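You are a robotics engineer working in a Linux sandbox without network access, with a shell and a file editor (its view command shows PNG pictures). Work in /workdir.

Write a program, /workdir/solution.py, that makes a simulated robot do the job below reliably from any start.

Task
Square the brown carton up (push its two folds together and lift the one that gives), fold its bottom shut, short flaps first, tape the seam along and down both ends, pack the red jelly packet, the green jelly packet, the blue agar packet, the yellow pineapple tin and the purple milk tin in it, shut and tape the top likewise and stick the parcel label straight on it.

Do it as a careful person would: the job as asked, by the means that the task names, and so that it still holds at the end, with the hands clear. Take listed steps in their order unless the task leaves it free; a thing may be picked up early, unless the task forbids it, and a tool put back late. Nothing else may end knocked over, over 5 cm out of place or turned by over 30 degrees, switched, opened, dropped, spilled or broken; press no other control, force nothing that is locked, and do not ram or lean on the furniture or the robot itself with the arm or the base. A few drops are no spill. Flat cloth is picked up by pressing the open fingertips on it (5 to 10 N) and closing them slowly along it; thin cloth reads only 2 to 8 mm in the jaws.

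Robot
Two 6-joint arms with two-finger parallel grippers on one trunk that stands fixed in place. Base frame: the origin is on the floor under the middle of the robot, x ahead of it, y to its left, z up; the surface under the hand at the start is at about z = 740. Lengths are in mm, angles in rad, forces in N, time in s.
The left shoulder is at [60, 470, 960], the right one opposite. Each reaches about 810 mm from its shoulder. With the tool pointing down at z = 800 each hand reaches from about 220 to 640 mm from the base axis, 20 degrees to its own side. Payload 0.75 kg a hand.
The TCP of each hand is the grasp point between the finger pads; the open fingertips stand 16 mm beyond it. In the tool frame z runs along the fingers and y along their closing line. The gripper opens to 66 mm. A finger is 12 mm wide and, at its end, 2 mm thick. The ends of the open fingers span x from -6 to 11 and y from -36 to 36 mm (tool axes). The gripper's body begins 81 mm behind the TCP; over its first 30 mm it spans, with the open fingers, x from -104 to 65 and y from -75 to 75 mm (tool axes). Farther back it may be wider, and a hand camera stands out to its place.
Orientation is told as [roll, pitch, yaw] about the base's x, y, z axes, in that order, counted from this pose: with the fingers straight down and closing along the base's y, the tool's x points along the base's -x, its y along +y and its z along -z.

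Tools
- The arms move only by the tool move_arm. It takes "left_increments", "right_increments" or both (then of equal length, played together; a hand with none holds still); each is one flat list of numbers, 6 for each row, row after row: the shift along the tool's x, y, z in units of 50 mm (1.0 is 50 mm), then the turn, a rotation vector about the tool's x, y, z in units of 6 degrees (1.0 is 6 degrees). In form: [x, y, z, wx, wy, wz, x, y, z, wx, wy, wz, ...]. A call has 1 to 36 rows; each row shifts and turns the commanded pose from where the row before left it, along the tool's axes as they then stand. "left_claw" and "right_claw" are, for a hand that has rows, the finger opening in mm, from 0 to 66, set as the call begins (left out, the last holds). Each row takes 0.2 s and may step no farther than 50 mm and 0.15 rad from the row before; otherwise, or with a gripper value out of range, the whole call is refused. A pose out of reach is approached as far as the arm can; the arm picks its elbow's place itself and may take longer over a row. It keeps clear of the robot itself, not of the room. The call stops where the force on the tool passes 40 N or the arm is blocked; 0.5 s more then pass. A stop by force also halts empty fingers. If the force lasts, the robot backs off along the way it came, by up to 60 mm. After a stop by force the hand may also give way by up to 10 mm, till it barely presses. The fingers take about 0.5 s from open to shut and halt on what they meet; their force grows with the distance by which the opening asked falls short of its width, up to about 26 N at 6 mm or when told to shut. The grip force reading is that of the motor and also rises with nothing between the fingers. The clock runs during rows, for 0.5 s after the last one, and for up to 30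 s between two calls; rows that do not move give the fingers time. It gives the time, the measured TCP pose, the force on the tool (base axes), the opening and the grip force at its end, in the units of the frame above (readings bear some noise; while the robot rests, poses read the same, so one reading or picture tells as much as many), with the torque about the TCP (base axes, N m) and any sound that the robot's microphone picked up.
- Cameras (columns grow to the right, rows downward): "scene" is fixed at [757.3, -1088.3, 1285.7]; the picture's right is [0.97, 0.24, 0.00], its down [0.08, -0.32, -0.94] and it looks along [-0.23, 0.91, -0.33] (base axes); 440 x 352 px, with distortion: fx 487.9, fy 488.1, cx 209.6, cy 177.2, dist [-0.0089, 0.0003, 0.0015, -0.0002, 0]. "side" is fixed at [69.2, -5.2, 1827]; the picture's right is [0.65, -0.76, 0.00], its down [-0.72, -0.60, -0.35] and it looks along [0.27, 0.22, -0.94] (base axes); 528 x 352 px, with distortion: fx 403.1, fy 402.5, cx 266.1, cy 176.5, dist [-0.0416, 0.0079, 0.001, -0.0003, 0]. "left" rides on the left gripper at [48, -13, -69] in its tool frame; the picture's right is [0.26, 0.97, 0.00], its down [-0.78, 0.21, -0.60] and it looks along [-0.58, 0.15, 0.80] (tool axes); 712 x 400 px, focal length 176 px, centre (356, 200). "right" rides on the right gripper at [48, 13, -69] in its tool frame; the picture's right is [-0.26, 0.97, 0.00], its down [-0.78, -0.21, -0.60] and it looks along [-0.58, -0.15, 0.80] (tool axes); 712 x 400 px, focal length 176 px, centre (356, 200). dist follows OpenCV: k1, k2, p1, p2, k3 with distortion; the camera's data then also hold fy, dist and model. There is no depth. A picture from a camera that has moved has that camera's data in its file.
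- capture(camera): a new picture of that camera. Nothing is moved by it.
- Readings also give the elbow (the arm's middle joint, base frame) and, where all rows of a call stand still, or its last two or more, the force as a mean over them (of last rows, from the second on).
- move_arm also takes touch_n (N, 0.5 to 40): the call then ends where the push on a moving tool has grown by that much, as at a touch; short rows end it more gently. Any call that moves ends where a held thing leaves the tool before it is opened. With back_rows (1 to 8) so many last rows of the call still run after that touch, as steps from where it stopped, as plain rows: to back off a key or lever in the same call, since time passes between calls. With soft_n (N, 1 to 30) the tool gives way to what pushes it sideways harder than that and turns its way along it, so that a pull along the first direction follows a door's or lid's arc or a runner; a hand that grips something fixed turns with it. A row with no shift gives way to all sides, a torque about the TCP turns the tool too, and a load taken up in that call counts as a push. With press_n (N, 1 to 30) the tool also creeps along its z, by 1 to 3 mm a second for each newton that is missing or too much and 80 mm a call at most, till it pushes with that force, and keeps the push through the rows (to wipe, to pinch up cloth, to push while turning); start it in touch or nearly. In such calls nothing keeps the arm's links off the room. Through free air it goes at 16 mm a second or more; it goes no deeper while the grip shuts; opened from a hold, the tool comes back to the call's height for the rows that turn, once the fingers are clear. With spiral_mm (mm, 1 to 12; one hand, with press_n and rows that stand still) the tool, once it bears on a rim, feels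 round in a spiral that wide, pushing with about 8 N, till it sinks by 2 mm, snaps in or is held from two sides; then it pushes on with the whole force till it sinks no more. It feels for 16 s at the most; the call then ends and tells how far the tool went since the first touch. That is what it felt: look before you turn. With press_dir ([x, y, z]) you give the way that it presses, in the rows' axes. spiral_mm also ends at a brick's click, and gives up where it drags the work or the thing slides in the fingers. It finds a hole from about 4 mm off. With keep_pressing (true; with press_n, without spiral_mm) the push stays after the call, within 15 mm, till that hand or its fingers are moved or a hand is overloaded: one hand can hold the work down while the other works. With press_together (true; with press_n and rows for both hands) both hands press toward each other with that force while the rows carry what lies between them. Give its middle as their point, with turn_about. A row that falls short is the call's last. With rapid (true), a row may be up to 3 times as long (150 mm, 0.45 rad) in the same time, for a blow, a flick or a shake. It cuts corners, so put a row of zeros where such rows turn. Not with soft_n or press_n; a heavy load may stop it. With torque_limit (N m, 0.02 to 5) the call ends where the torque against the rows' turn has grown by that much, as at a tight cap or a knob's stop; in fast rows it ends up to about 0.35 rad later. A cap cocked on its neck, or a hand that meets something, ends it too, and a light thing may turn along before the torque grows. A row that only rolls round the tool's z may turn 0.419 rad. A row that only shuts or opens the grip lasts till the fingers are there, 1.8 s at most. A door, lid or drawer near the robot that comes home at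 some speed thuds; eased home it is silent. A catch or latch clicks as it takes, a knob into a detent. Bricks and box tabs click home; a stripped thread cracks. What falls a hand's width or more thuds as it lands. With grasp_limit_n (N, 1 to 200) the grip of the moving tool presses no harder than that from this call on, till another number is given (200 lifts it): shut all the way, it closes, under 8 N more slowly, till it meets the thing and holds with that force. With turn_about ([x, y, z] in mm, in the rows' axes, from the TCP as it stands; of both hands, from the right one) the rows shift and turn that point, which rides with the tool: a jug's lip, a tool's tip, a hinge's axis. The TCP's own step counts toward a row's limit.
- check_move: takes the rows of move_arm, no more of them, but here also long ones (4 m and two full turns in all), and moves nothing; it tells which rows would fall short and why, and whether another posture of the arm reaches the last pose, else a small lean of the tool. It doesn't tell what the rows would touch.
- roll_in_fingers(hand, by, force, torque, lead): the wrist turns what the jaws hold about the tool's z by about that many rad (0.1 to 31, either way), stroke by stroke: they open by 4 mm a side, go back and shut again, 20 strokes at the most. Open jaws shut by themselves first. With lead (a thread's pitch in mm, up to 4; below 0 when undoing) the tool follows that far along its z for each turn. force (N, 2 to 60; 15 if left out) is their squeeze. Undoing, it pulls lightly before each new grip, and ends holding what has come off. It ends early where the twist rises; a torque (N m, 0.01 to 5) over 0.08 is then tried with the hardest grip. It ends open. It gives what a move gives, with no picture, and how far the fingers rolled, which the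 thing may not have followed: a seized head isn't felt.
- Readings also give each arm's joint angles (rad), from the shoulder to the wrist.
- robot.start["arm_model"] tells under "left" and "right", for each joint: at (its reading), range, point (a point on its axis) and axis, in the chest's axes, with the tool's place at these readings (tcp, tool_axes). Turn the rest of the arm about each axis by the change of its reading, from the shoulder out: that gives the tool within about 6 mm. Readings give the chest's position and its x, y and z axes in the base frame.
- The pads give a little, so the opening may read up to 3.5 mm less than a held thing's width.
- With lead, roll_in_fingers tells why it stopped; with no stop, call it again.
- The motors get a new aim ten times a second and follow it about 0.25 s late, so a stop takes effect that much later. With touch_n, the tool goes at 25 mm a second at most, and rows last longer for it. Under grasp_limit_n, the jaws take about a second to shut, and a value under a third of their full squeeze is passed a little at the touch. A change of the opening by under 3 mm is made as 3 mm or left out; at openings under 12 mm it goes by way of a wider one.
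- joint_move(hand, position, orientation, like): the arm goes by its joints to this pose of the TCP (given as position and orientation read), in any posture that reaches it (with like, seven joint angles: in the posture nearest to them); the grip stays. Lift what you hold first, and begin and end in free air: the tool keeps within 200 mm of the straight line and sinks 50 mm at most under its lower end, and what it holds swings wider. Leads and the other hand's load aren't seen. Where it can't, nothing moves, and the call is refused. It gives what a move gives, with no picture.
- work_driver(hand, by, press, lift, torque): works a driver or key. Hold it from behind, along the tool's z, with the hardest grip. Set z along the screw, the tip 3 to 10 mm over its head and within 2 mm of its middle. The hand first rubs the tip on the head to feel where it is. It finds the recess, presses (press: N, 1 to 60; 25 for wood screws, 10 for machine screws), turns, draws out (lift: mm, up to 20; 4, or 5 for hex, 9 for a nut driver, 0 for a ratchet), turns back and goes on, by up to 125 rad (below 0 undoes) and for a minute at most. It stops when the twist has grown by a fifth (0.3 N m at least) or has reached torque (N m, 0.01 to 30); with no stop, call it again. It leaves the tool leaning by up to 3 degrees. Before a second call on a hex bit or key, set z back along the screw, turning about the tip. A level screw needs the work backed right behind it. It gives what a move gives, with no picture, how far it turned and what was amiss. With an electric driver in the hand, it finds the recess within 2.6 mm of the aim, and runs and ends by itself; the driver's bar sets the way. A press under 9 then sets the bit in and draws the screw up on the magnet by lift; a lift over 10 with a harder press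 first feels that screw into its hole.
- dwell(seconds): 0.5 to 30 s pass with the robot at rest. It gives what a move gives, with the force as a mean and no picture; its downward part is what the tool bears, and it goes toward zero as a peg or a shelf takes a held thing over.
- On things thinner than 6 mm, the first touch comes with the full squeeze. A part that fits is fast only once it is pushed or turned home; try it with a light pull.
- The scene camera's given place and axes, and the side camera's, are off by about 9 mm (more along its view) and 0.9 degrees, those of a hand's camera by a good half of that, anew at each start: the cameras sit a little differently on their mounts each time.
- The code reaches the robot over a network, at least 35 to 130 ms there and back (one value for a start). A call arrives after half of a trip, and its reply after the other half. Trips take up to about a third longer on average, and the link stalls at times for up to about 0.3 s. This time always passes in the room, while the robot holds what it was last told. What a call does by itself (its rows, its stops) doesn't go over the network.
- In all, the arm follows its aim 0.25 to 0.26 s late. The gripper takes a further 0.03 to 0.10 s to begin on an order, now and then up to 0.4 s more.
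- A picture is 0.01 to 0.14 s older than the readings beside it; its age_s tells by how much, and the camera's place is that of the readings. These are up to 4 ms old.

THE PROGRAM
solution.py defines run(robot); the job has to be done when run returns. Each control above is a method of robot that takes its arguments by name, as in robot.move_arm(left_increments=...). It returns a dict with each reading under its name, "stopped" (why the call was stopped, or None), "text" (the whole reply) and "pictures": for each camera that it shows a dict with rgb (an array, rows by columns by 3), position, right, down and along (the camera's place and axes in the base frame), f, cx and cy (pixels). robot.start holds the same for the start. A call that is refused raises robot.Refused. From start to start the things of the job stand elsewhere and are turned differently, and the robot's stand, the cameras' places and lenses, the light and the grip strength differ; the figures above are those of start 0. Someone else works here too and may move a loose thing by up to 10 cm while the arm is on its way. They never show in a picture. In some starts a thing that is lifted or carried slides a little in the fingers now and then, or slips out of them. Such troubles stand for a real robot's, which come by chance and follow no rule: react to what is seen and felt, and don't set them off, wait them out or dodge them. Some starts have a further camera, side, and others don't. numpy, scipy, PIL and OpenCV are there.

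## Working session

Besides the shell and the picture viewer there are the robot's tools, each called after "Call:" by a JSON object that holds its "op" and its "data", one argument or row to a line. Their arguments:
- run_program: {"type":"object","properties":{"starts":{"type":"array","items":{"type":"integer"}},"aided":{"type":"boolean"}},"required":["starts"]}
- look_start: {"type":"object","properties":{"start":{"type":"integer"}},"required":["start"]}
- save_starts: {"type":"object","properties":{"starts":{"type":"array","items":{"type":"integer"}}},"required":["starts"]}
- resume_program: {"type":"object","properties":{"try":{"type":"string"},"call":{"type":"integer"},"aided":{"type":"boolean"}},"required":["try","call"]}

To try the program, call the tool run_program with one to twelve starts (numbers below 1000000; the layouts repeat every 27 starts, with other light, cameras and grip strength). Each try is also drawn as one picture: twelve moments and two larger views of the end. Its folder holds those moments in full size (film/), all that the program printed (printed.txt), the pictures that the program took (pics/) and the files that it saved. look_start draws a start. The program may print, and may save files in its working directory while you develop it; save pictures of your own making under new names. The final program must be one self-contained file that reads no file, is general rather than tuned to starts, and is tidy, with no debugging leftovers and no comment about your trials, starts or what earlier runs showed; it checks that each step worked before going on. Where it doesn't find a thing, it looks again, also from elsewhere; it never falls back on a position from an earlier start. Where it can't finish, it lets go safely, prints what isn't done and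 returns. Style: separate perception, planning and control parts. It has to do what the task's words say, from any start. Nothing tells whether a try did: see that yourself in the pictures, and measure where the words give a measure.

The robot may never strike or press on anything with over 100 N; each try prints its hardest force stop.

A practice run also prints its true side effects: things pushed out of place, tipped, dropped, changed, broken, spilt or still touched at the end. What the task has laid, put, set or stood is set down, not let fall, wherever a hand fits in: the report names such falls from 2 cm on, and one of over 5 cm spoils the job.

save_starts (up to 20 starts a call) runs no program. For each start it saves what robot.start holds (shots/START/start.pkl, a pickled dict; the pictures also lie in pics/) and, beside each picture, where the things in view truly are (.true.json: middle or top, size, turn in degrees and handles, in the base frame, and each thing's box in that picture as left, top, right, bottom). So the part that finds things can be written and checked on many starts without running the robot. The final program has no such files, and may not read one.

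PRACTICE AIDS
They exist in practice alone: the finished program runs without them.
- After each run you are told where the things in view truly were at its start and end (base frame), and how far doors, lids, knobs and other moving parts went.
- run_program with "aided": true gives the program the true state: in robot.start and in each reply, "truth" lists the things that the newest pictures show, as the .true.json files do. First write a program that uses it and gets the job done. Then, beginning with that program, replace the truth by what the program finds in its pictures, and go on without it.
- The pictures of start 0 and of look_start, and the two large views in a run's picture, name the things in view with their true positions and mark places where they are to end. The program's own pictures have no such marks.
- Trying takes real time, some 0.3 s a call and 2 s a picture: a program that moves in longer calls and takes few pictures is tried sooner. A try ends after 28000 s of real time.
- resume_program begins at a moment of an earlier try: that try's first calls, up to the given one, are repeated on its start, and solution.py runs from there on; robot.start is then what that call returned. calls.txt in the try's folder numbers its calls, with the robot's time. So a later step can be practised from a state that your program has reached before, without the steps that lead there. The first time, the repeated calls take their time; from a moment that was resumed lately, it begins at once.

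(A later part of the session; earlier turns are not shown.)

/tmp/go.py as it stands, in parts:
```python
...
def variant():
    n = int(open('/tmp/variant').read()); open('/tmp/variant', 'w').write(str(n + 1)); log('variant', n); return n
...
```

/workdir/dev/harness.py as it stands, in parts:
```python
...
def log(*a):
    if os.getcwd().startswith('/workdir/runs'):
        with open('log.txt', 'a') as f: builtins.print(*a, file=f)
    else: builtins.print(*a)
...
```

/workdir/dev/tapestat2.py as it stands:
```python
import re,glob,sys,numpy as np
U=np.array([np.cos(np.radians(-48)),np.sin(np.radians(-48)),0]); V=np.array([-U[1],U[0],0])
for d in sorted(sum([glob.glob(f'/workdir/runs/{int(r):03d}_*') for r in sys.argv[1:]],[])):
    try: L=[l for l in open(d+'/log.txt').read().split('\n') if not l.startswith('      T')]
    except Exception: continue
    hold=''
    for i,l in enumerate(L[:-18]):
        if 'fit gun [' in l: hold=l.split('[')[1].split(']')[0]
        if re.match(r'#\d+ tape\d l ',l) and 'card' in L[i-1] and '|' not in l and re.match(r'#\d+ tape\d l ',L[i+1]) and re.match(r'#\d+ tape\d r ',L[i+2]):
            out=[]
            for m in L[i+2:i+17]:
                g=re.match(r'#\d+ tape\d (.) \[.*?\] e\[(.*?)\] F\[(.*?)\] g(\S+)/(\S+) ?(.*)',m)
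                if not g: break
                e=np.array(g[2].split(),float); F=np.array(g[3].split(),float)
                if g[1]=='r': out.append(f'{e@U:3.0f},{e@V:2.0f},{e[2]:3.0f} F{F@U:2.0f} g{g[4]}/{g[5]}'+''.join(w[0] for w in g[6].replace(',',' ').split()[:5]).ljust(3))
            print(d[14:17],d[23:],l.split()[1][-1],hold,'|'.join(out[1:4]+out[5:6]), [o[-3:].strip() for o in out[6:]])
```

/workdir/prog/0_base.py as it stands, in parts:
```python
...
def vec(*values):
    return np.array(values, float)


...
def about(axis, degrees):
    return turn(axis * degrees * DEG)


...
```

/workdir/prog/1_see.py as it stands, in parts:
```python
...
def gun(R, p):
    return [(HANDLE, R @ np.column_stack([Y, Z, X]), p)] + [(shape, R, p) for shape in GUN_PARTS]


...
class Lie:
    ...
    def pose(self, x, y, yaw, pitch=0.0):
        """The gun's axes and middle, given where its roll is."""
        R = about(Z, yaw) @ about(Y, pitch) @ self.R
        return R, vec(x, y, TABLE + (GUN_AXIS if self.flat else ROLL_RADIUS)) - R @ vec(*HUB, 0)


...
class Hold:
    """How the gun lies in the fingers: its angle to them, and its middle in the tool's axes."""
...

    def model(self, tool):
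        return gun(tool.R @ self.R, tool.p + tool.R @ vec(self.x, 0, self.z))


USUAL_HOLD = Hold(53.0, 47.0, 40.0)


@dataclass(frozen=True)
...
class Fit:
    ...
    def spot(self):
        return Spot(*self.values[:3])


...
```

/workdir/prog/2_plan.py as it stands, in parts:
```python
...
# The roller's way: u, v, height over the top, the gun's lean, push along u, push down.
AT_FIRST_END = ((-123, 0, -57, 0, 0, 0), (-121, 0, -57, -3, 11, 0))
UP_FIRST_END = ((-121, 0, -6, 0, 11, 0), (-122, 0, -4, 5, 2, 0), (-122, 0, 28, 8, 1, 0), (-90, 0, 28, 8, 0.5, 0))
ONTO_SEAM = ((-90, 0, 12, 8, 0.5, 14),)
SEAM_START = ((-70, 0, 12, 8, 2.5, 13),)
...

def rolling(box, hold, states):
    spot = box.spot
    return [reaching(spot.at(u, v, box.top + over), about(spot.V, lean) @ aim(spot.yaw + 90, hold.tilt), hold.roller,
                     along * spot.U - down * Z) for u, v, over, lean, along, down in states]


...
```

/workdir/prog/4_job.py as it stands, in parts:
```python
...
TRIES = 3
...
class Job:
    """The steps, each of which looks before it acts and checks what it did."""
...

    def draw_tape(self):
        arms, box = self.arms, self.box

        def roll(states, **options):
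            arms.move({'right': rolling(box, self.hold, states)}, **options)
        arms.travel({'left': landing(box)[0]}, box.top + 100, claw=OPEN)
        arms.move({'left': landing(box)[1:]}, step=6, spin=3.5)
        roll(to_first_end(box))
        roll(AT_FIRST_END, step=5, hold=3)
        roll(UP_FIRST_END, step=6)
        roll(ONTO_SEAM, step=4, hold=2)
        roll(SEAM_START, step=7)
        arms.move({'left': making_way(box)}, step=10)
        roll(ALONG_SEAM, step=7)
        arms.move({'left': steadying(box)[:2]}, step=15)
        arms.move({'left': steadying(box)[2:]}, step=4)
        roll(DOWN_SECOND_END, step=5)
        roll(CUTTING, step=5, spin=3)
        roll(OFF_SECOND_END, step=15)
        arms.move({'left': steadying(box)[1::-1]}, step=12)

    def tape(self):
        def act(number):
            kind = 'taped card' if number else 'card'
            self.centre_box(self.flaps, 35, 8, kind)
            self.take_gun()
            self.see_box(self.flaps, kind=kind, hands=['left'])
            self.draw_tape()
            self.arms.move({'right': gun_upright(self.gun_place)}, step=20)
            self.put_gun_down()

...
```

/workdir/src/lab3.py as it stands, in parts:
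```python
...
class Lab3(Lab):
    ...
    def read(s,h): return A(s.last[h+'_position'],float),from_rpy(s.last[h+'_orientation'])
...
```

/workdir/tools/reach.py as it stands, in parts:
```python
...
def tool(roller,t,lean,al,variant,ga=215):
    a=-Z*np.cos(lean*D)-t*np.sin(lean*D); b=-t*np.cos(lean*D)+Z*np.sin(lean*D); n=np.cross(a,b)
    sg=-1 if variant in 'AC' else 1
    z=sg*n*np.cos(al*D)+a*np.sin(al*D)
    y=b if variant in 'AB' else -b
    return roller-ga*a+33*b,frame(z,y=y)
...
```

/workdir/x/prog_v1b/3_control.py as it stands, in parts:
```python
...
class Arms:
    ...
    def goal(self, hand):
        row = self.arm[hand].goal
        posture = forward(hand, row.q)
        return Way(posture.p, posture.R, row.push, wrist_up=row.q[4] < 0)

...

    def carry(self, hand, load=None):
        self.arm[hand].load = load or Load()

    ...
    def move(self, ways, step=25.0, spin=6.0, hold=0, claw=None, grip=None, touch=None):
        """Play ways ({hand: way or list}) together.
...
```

View /workdir/view/m.png

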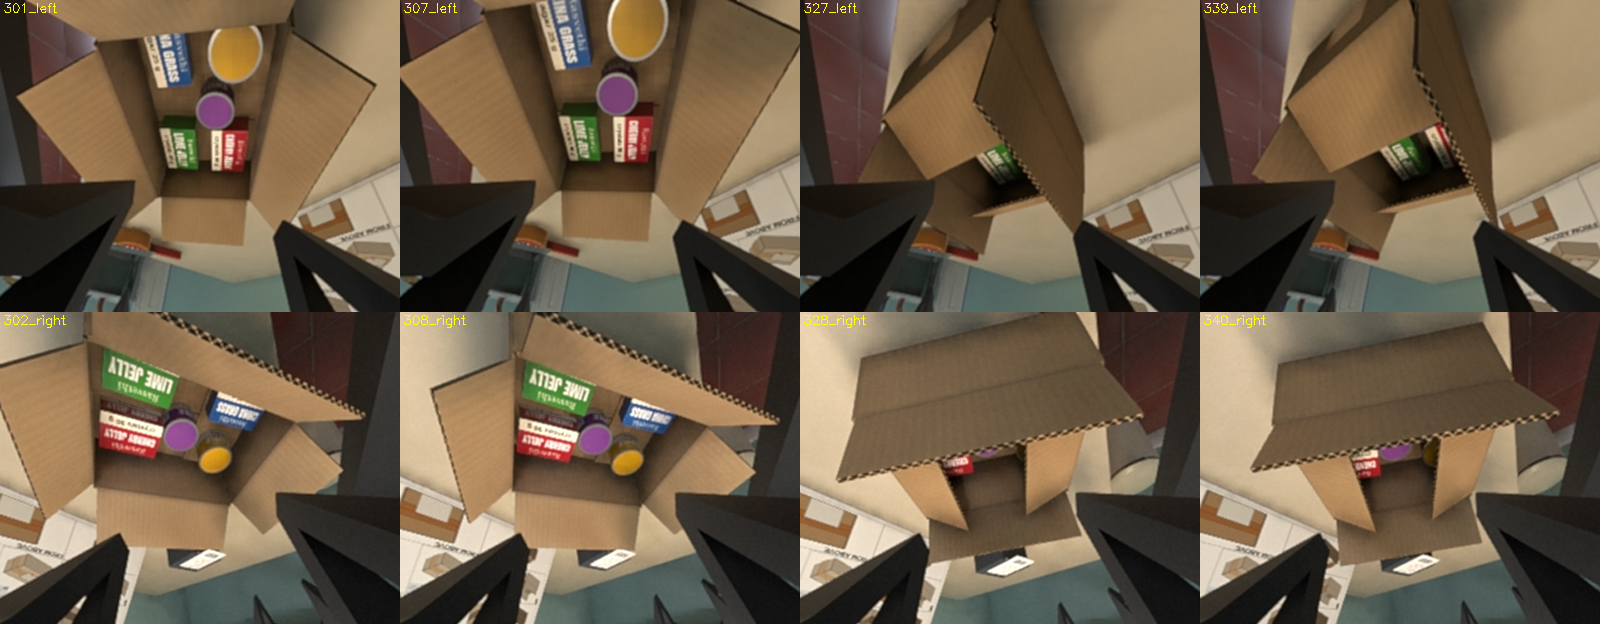

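```bash
cd /workdir && cp -r prog x/prog_v2 && python3 - <<'E'
import re
def sub(f,a,b):
    s=open(f).read(); assert s.count(a)==1,(f,a,s.count(a)); open(f,'w').write(s.replace(a,b))
S,P,C,J='prog/1_see.py','prog/2_plan.py','prog/3_control.py','prog/4_job.py'
# --- taping
sub(S,'''    def model(self, tool):
        return gun(tool.R @ self.R, tool.p + tool.R @ vec(self.x, 0, self.z))
''','''    def model(self, tool):
        return gun(tool.R @ self.R, tool.p + tool.R @ vec(self.x, 0, self.z))

    def swung(self, angle):
        x, _, z = about(Y, angle) @ vec(self.x, 0, self.z)
        return Hold(self.tilt + angle, x, z)
''')
sub(P,'''AT_FIRST_END = ((-123, 0, -57, 0, 0, 0), (-121, 0, -57, -3, 11, 0))
UP_FIRST_END = ((-121, 0, -6, 0, 11, 0), (-122, 0, -4, 5, 2, 0), (-122, 0, 28, 8, 1, 0), (-90, 0, 28, 8, 0.5, 0))
''','''OVER_FIRST_EDGE = ((-122, 0, -4, 5, 2, 0), (-122, 0, 28, 8, 1, 0), (-90, 0, 28, 8, 0.5, 0))
''')
sub(P,'''def rolling(box, hold, states):''','''def on_first_end(grip, number):
    """Onto the wall and up it. Too light a push lays no tape, and too hard a one pries weak fingers open."""
    push = np.interp(grip, (22, 30), (9, 10.5)) + (0, -0.8, 1)[number % 3]
    return ((-123, 0, -57, 0, 0, 0), (-121, -4, -57, -3, push, 0)), ((-121, -4, -6, 0, push, 0),)


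def swing_after(given):
    """The farther the fingers have given to a push, the more the gun has swung in them."""
    return np.clip(0.17 * given, 0, 5)


def rolling(box, hold, states):''')
sub(C,'''    def carry(self, hand, load=None):''','''    def grip(self, hand):
        return self.reply[hand + '_finger_force']

    def carry(self, hand, load=None):''')
sub(J,'''    def draw_tape(self):
        arms, box = self.arms, self.box

        def roll(states, **options):
            arms.move({'right': rolling(box, self.hold, states)}, **options)
''','''    def draw_tape(self, number):
        def roll(states, **options):
            arms.move({'right': rolling(box, self.hold, states)}, **options)
        arms, box = self.arms, self.box
        onto_first_end, up_first_end = on_first_end(arms.grip('right'), number)
''')
sub(J,'''        roll(AT_FIRST_END, step=5, hold=3)
        roll(UP_FIRST_END, step=6)
''','''        roll(onto_first_end, step=5, hold=3)
        swing = swing_after((arms.pose('right').p - arms.goal('right').p) @ box.spot.U)
        roll(up_first_end, step=6)
        self.hold = self.hold.swung(swing)
        roll(OVER_FIRST_EDGE, step=6)
''')
sub(J,'self.draw_tape()','self.draw_tape(number)')
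E
grep -n -E "^(LENGTH|FLAP|BOARD|SHORT_HINGE|STANDING|HALF|FLOOR)" prog/1_see.py
cat > x/tapev.py <<'E'
_n = variant()
_ofe = on_first_end
DF = [0, 2, -1.5][_n % 3]
def on_first_end(grip, number):
    a, b = _ofe(grip, 0); log('   grip', grip, a[1][4] + DF)
    return [s[:4] + (s[4] + DF * (s[4] > 0), s[5]) for s in a], [s[:4] + (s[4] + DF, s[5]) for s in b]
_rep = Job.repeat
Job.repeat = lambda s, failure, act, done, tries=TRIES: _rep(s, failure, act, done, 1 if 'tape does' in failure else tries)
E
WATCH="gun" dev/go.sh "fold_top tape2" "tape2" x/tapev.py
```

```text
217:LENGTH, WIDTH, BOARD, FLAP = 210.0, 150.0, 3.5, 75.5
219:HALF_LENGTH, HALF_WIDTH = LENGTH / 2 + BOARD, WIDTH / 2 + BOARD
220:STANDING, SITTING, FLOOR = LONG_HINGE + FLAP, LONG_HINGE + BOARD / 2, 2 * BOARD
223:FLAPS = [block((4, side - 4), (-BOARD / 2, BOARD / 2), (0, FLAP)) for side in (LENGTH, WIDTH)]
2606 solution.py
```

Call:
{"op": "resume_program", "data": {
  "try": "121_start1012",
  "call": 287,
  "aided": true
}}

```text
start 1012: the program ran to its end; ended at 763 s after 77 calls; force stops 0; side effects: none; picture: runs/127_start1012/film.png
truly, at the start (base frame, mm): brown carton middle [436.0, 137.0, 742.0], turned -117.0 degrees; red jelly packet middle [330.0, 400.0, 755.0], turned -103.0 degrees; brown carton inside top [401.0, 155.0, 818.0], turned -117.0 degrees; green jelly packet middle [414.0, 395.0, 755.0], turned -94.0 degrees; blue agar packet middle [437.0, 513.0, 752.0], turned -77.0 degrees; yellow pineapple tin middle [344.0, 551.0, 758.0], turned -109.0 degrees; purple milk tin middle [359.0, -288.0, 757.0], turned -69.0 degrees; parcel label middle [538.0, 421.0, 815.0], turned -88.0 degrees; brown carton back bottom flap middle [294.0, 41.0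, 751.0], turned to 0.0 degrees (shut 90.0, open 0.0); brown carton right bottom flap middle [284.0, 12.0, 744.0], turned to -0.0 degrees (shut 90.0, open 0.0); brown carton back wall middle [369.0, 3.0, 751.0], turned to 178.0 degrees (shut 90.0, open 0.0); brown carton right wall middle [355.0, -24.0, 744.0], turned to 2.0 degrees (shut 90.0, open 0.0); label feeder middle [564.0, 421.0, 777.0], turned -88.0 degrees; brown carton back top flap middle [444.0, -35.0, 751.0], turned to 0.0 degrees (shut 90.0, open 0.0); brown carton right top flap middle [427.0, -60.0, 744.0], turned to -0.0 degrees (shut 90.0, open 0.0); brown carton front bottom flap middle [361.0, 174.0, 742.0], turned to 0.0 degrees (shut 90.0, open 0.0)
truly, at the end (base frame, mm): brown carton middle [456.0, 69.0, 787.0], turned -50.0 degrees; red jelly packet middle [465.0, -3.0, 762.0], turned -50.0 degrees; brown carton inside top [396.0, 21.0, 748.0], turned -50.0 degrees; purple milk tin middle [408.0, 37.0, 762.0], turned -102.0 degrees; parcel label middle [538.0, 421.0, 815.0], turned -88.0 degrees; brown carton right top flap middle [441.0, -36.0, 829.0], turned to 90.0 degrees (shut 90.0, open 0.0); brown carton left top flap middle [356.0, 72.0, 829.0], turned to 90.0 degrees (shut 90.0, open 0.0); brown carton right wall middle [466.0, -64.0, 787.0], turned to 87.4 degrees (shut 90.0, open 0.0); brown carton left wall middle [330.0, 100.0, 787.0], turned to 87.4 degrees (shut 90.0, open 0.0); brown carton back top flap middle [371.0, -9.0, 833.0], turned to 90.3 degrees (shut 90.0, open 0.0); brown carton front top flap middle [426.0, 45.0, 833.0], turned to 90.3 degrees (shut 90.0, open 0.0); brown carton back wall middle [341.0, -33.0, 787.0], turned to 92.6 degrees (shut 90.0,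 open 0.0); brown carton right bottom flap middle [441.0, -36.0, 745.0], turned to 89.7 degrees (shut 90.0, open 0.0); brown carton back bottom flap middle [371.0, -9.0, 742.0], turned to 90.0 degrees (shut 90.0, open 0.0); brown carton front bottom flap middle [426.0, 45.0, 742.0], turned to 90.0 degrees (shut 90.0, open 0.0); red tape gun middle [480.0, -419.0, 767.0], turned 179.0 degrees
truly, parts that move: brown carton back bottom flap turns from 90 (shut) to 0 (open) degrees: 0 at the start, 0 to 90.1 on the way, 90 at the end; brown carton right bottom flap turns from 90 (shut) to 0 (open) degrees: -0 at the start, -0 to 89.7 on the way, 89.7 at the end; brown carton back wall turns from 90 (shut) to 0 (open) degrees: 178 at the start, 92.6 to 178 on the way, 92.6 at the end; brown carton right wall turns from 90 (shut) to 0 (open) degrees: 2 at the start, 2 to 87.4 on the way, 87.4 at the end; brown carton back top flap turns from 90 (shut) to 0 (open) degrees: 0 at the start, 0 to 90.3 on the way, 90.3 at the end; brown carton right top flap turns from 90 (shut) to 0 (open) degrees: -0 at the start, -0 to 90 on the way, 90 at the end; brown carton front bottom flap turns from 90 (shut) to 0 (open) degrees: 0 at the start, 0 to 90 on the way, 90 at the end; brown carton left top flap turns from 90 (shut) to 0 (open) degrees: 88.8 at the start, 88.8 to 90 on the way, 90 at the end
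tape2 364;
```

Call:
{"op": "resume_program", "data": {
  "try": "121_start1012",
  "call": 287,
  "aided": true
}}

```text
start 1012: the program ran to its end; ended at 763 s after 77 calls; force stops 0; side effects: none; picture: runs/128_start1012/film.png
truly, at the start (base frame, mm): brown carton middle [436.0, 137.0, 742.0], turned -117.0 degrees; red jelly packet middle [330.0, 400.0, 755.0], turned -103.0 degrees; brown carton inside top [401.0, 155.0, 818.0], turned -117.0 degrees; green jelly packet middle [414.0, 395.0, 755.0], turned -94.0 degrees; blue agar packet middle [437.0, 513.0, 752.0], turned -77.0 degrees; yellow pineapple tin middle [344.0, 551.0, 758.0], turned -109.0 degrees; purple milk tin middle [359.0, -288.0, 757.0], turned -69.0 degrees; parcel label middle [538.0, 421.0, 815.0], turned -88.0 degrees; brown carton back bottom flap middle [294.0, 41.0, 751.0], turned to 0.0 degrees (shut 90.0, open 0.0); brown carton right bottom flap middle [284.0, 12.0, 744.0], turned to -0.0 degrees (shut 90.0, open 0.0); brown carton back wall middle [369.0, 3.0, 751.0], turned to 178.0 degrees (shut 90.0, open 0.0); brown carton right wall middle [355.0, -24.0, 744.0], turned to 2.0 degrees (shut 90.0, open 0.0); label feeder middle [564.0, 421.0, 777.0], turned -88.0 degrees; brown carton back top flap middle [444.0, -35.0, 751.0], turned to 0.0 degrees (shut 90.0, open 0.0); brown carton right top flap middle [427.0, -60.0, 744.0], turned to -0.0 degrees (shut 90.0, open 0.0); brown carton front bottom flap middle [361.0, 174.0, 742.0], turned to 0.0 degrees (shut 90.0, open 0.0)
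truly, at the end (base frame, mm): brown carton middle [456.0, 69.0, 787.0], turned -50.0 degrees; red jelly packet middle [465.0, -3.0, 762.0], turned -50.0 degrees; brown carton inside top [397.0, 20.0, 748.0], turned -50.0 degrees; purple milk tin middle [409.0, 36.0, 762.0], turned -102.0 degrees; parcel label middle [538.0, 421.0, 815.0], turned -88.0 degrees; brown carton right top flap middle [441.0, -36.0, 829.0], turned to 90.0 degrees (shut 90.0, open 0.0); brown carton left top flap middle [356.0, 71.0, 829.0], turned to 90.0 degrees (shut 90.0, open 0.0); brown carton left wall middle [331.0, 100.0, 787.0], turned to 87.4 degrees (shut 90.0, open 0.0); brown carton right wall middle [467.0, -65.0, 787.0], turned to 87.4 degrees (shut 90.0, open 0.0); brown carton back top flap middle [371.0, -10.0, 833.0], turned to 90.3 degrees (shut 90.0, open 0.0); brown carton front top flap middle [427.0, 45.0, 833.0], turned to 90.3 degrees (shut 90.0, open 0.0); brown carton back wall middle [342.0, -34.0, 787.0], turned to 92.6 degrees (shut 90.0, open 0.0); brown carton right bottom flap middle [441.0, -36.0, 745.0], turned to 89.7 degrees (shut 90.0, open 0.0); brown carton back bottom flap middle [371.0, -10.0, 742.0], turned to 90.0 degrees (shut 90.0, open 0.0); brown carton front bottom flap middle [427.0, 45.0, 742.0], turned to 90.0 degrees (shut 90.0, open 0.0); red tape gun middle [480.0, -419.0, 767.0], turned 179.0 degrees
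truly, parts that move: brown carton back bottom flap turns from 90 (shut) to 0 (open) degrees: 0 at the start, 0 to 90.1 on the way, 90 at the end; brown carton right bottom flap turns from 90 (shut) to 0 (open) degrees: -0 at the start, -0 to 89.7 on the way, 89.7 at the end; brown carton back wall turns from 90 (shut) to 0 (open) degrees: 178 at the start, 92.6 to 178 on the way, 92.6 at the end; brown carton right wall turns from 90 (shut) to 0 (open) degrees: 2 at the start, 2 to 87.4 on the way, 87.4 at the end; brown carton back top flap turns from 90 (shut) to 0 (open) degrees: 0 at the start, 0 to 90.3 on the way, 90.3 at the end; brown carton right top flap turns from 90 (shut) to 0 (open) degrees: -0 at the start, -0 to 90.1 on the way, 90 at the end; brown carton front bottom flap turns from 90 (shut) to 0 (open) degrees: 0 at the start, 0 to 90 on the way, 90 at the end; brown carton left top flap turns from 90 (shut) to 0 (open) degrees: 88.8 at the start, 88.8 to 90 on the way, 90 at the end
tape2 364;
```

```bash
cd /workdir && python3 dev/tapestat2.py 127 128; for r in 127 128; do python3 dev/roller.py $r '*' 9; done; grep -H -E "CHECK|grip" runs/12[78]*/log.txt
```

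```text
/workdir/runs/127_start1012
316 c [-181.    5.  187.] h [-164.    4.  280.] x [-0.18  0.01 -0.98] t 89 low 33.0 22/22
318 c [-162.    6.  182.] h [-140.    8.  274.] x [-0.24 -0.02 -0.97] t 91 low 25.0 24/22 rip
320 c [-151.    6.  232.] h [-122.   10.  323.] x [-0.31 -0.04 -0.95] t 94 low 71.0 25/22 rip, snap, rip, rip
322 c [-111.    3.  269.] h [-80.   6. 359.] x [-0.33 -0.03 -0.95] t 92 low 108.0 22/22
324 c [-110.    0.  253.] h [-81.   5. 344.] x [-0.3  -0.05 -0.95] t 93 low 92.0 22/22 rip
326 c [-86.   1. 253.] h [-56.   3. 344.] x [-0.31 -0.03 -0.95] t 92 low 92.0 22/22 rip
331 c [175.  -3. 237.] h [257.  -1. 285.] x [-0.86 -0.02 -0.5 ] t 90 low 89.0 23/22 rip
338 c [230.  -1. 132.] h [322.   2. 157.] x [-0.96 -0.04 -0.26] t 91 low 10.0 23/22 rip, snap, rip
340 c [159.  -0. 183.] h [219.   3. 256.] x [-0.64 -0.04 -0.77] t 92 low 18.0 24/22 rip
/workdir/runs/128_start1012
316 c [-180.    4.  186.] h [-162.    3.  280.] x [-0.18  0.01 -0.98] t 89 low 32.0 22/22
318 c [-155.    5.  181.] h [-128.   11.  272.] x [-0.29 -0.06 -0.96] t 96 low 20.0 26/22 rip
320 c [-146.    6.  230.] h [-115.   12.  320.] x [-0.33 -0.07 -0.94] t 97 low 67.0 26/22
322 c [-109.    1.  267.] h [-80.   4. 358.] x [-0.31 -0.03 -0.95] t 92 low 106.0 22/20
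324 c [-109.   -3.  253.] h [-81.   2. 344.] x [-0.3  -0.05 -0.95] t 93 low 92.0 22/20 snap, rip
326 c [-86.  -3. 253.] h [-56.   1. 344.] x [-0.32 -0.03 -0.95] t 92 low 92.0 22/19 rip
331 c [175.  -5. 237.] h [257.  -2. 284.] x [-0.87 -0.03 -0.5 ] t 91 low 89.0 24/22 rip
338 c [228.  -2. 129.] h [319.   2. 156.] x [-0.96 -0.05 -0.28] t 92 low 3.0 23/22 snap, rip
340 c [160.  -2. 182.] h [220.   1. 255.] x [-0.63 -0.03 -0.77] t 92 low 17.0 24/22 rip
runs/127_start1012/log.txt:   grip 21.7 9.0
runs/128_start1012/log.txt:   grip 21.6 11.0
```

```bash
cd /workdir && wc -l prog/* && cat dev/build.sh && cat dev/go.sh && cat prog/0_base.py
```

```text
   176 prog/0_base.py
   733 prog/1_see.py
   715 prog/2_plan.py
   163 prog/3_control.py
   699 prog/4_job.py
  2486 total
#!/bin/bash
cd /workdir; cat prog/[0-9]_*.py "$@" > solution.py; python3 -m py_compile solution.py && wc -l solution.py
#!/bin/bash
# go.sh "last stage or list" "peek stages" [experiment file]: resumes by itself from the matching saved state
cd /workdir
cat > /tmp/go.py <<Q
PEEK = set('$2'.split()); WATCH = '$WATCH'.split()
ALL = 'survey park_gun square stand_up fold_bottom tape1 turn_box fill fold_top tape2 return_gun stick_label'.split()
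STAGES = '$1'.split()
if len(STAGES) == 1 and STAGES[0] in ALL: STAGES = ALL[:ALL.index(STAGES[0]) + 1]
def variant():
    n = int(open('/tmp/variant').read()); open('/tmp/variant', 'w').write(str(n + 1)); log('variant', n); return n
$([ -n "$3" ] && cat $3)
def run(robot): develop(robot, STAGES)
Q
echo ${V:-0} > /tmp/variant
dev/build.sh dev/harness.py /tmp/go.py
"""Square up, fold, tape, pack and label a carton with two arms.

Lengths are in mm, forces in N, joint angles in rad and all other angles in degrees.
The file has five parts: geometry, perception, planning, control and the job.
"""
from contextlib import suppress
from dataclasses import astuple, dataclass, field, replace
from functools import partial
from itertools import product
from typing import Callable

import cv2
import numpy as np
from scipy.ndimage import map_coordinates
from scipy.spatial.transform import Rotation

# ======================================================================================
# Geometry
# ======================================================================================

DEG = np.pi / 180
X, Y, Z = np.eye(3)
ZERO = np.zeros(3)
HANDS = ('left', 'right')
SIDES = (('left', 1), ('right', -1))
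TABLE, TABLE_EDGE = 740.0, 270.0
DOWN = np.diag([-1.0, 1.0, -1.0])


class Trouble(Exception):
    """A step can't be carried out, or didn't work."""


class Mishap(Trouble):
    """An attempt went wrong in a way that another one may put right."""


class Unreachable(Mishap):
    """A planned move lies beyond an arm's reach."""


def vec(*values):
    return np.array(values, float)


def unit(v):
    return v / np.linalg.norm(v)


def turn(rotvec):
    return cv2.Rodrigues(np.asarray(rotvec, float))[0]


def about(axis, degrees):
    return turn(axis * degrees * DEG)


def rotvec(R):
    return Rotation.from_matrix(R).as_rotvec()


def sin(degrees):
    return np.sin(degrees * DEG)


def cos(degrees):
    return np.cos(degrees * DEG)


def heading(v):
    return np.arctan2(v[1], v[0]) / DEG


def wrap(degrees, middle=0.0, period=360.0):
    """The equivalent angle that lies nearest to middle."""
    return middle + (degrees - middle + period / 2) % period - period / 2


def aim(azimuth, tilt, roll=0.0):
    """Tool axes: fingers tilted from straight down toward an azimuth, then rolled."""
    return about(Z, azimuth) @ about(Y, -tilt) @ DOWN @ about(Z, roll)


@dataclass(frozen=True)
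class Spot:
    """Where a thing stands on the table: u runs along it, v across it."""
    x: float
    y: float
    yaw: float

    @property
    def U(self):
        return vec(cos(self.yaw), sin(self.yaw), 0)

    @property
    def V(self):
        return vec(-sin(self.yaw), cos(self.yaw), 0)

    def at(self, u=0.0, v=0.0, height=0.0):
        return vec(self.x, self.y, TABLE + height) + u * self.U + v * self.V

    def local(self, point):
        return about(Z, -self.yaw) @ (point - self.at())

    def shifted(self, u=0.0, v=0.0, yaw=0.0):
        return Spot(*self.at(u, v)[:2], self.yaw + yaw)

    def toward(self, other, share):
        return Spot(self.x + (other.x - self.x) * share, self.y + (other.y - self.y) * share,
                    self.yaw + (other.yaw - self.yaw) * share)

    def distance(self, other):
        return np.hypot(self.x - other.x, self.y - other.y)


SHOULDER = {'left': vec(60, 470, 960), 'right': vec(60, -470, 960)}
JOINT_LOW = vec(-3.054, -1.815, 0.42, -3.054, -1.832, -3.054)
JOINT_HIGH = vec(3.054, 1.2217, 3.106, 3.054, 2.199, 3.054)
MIRROR = vec(-1, 1, 1, -1, 1, -1)
UPPER_ARM, FOREARM, HAND_LENGTH, ELBOW_OFFSET = 305.9, 300.0, 199.8, 0.196
FLANGE = np.array([[0, 0, 1.0], [0, 1, 0], [-1, 0, 0]])
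TIP = 16.0


@dataclass
class Posture:
    """An arm at given joint angles."""
    p: np.ndarray
    R: np.ndarray
    axes: np.ndarray
    pivots: np.ndarray

    def jacobian(self, point):
        """How a point on the tool shifts, and the tool turns, with each joint."""
        return np.vstack([np.cross(self.axes, point - self.pivots).T, self.axes.T])


def forward(hand, q):
    base = turn(Z * q[0])
    lean = q[1] + ELBOW_OFFSET
    shoulder = SHOULDER[hand]
    elbow = shoulder + base @ vec(np.sin(lean), 0, np.cos(lean)) * UPPER_ARM
    forearm = base @ turn(Y * (q[1] + q[2] - np.pi / 2))
    wrist = elbow + FOREARM * forearm[:, 0]
    rolled = forearm @ turn(X * q[3])
    R = rolled @ turn(Y * q[4]) @ turn(X * q[5]) @ FLANGE
    axes = np.array([Z, base[:, 1], base[:, 1], forearm[:, 0], rolled[:, 1], R[:, 2]])
    pivots = np.array([shoulder, shoulder, elbow, wrist, wrist, wrist])
    return Posture(wrist + HAND_LENGTH * R[:, 2], R, axes, pivots)


def inverse(hand, p, R, wrist_up=False):
    """Joint angles for a tool pose, or None where it is out of reach."""
    d = p - HAND_LENGTH * R[:, 2] - SHOULDER[hand]
    c = (d @ d - UPPER_ARM ** 2 - FOREARM ** 2) / (2 * UPPER_ARM * FOREARM)
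    if abs(c) > 1:
        return None
    bend = np.arccos(c)
    q0 = np.arctan2(d[1], d[0])
    q1 = (np.arctan2(np.hypot(d[0], d[1]), d[2]) - ELBOW_OFFSET
          - np.arctan2(FOREARM * np.sin(bend), UPPER_ARM + FOREARM * c))
    q2 = bend + ELBOW_OFFSET
    M = (turn(Z * q0) @ turn(Y * (q1 + q2 - np.pi / 2))).T @ R @ FLANGE.T
    s = -1 if wrist_up else 1
    q = vec(q0, q1, q2, np.arctan2(s * M[1, 0], -s * M[2, 0]),
            s * np.arccos(np.clip(M[0, 0], -1, 1)), np.arctan2(s * M[0, 1], s * M[0, 2]))
    return q if np.all(q > JOINT_LOW + 0.02) and np.all(q < JOINT_HIGH - 0.02) else None


def for_hand(hand, q):
    """The left arm's joint angles are the right one's, mirrored."""
    return q * MIRROR if hand == 'left' else q


def read_joints(reply, hand):
    return for_hand(hand, np.delete(np.array(reply[hand + '_joint angles'], float), 2))
```

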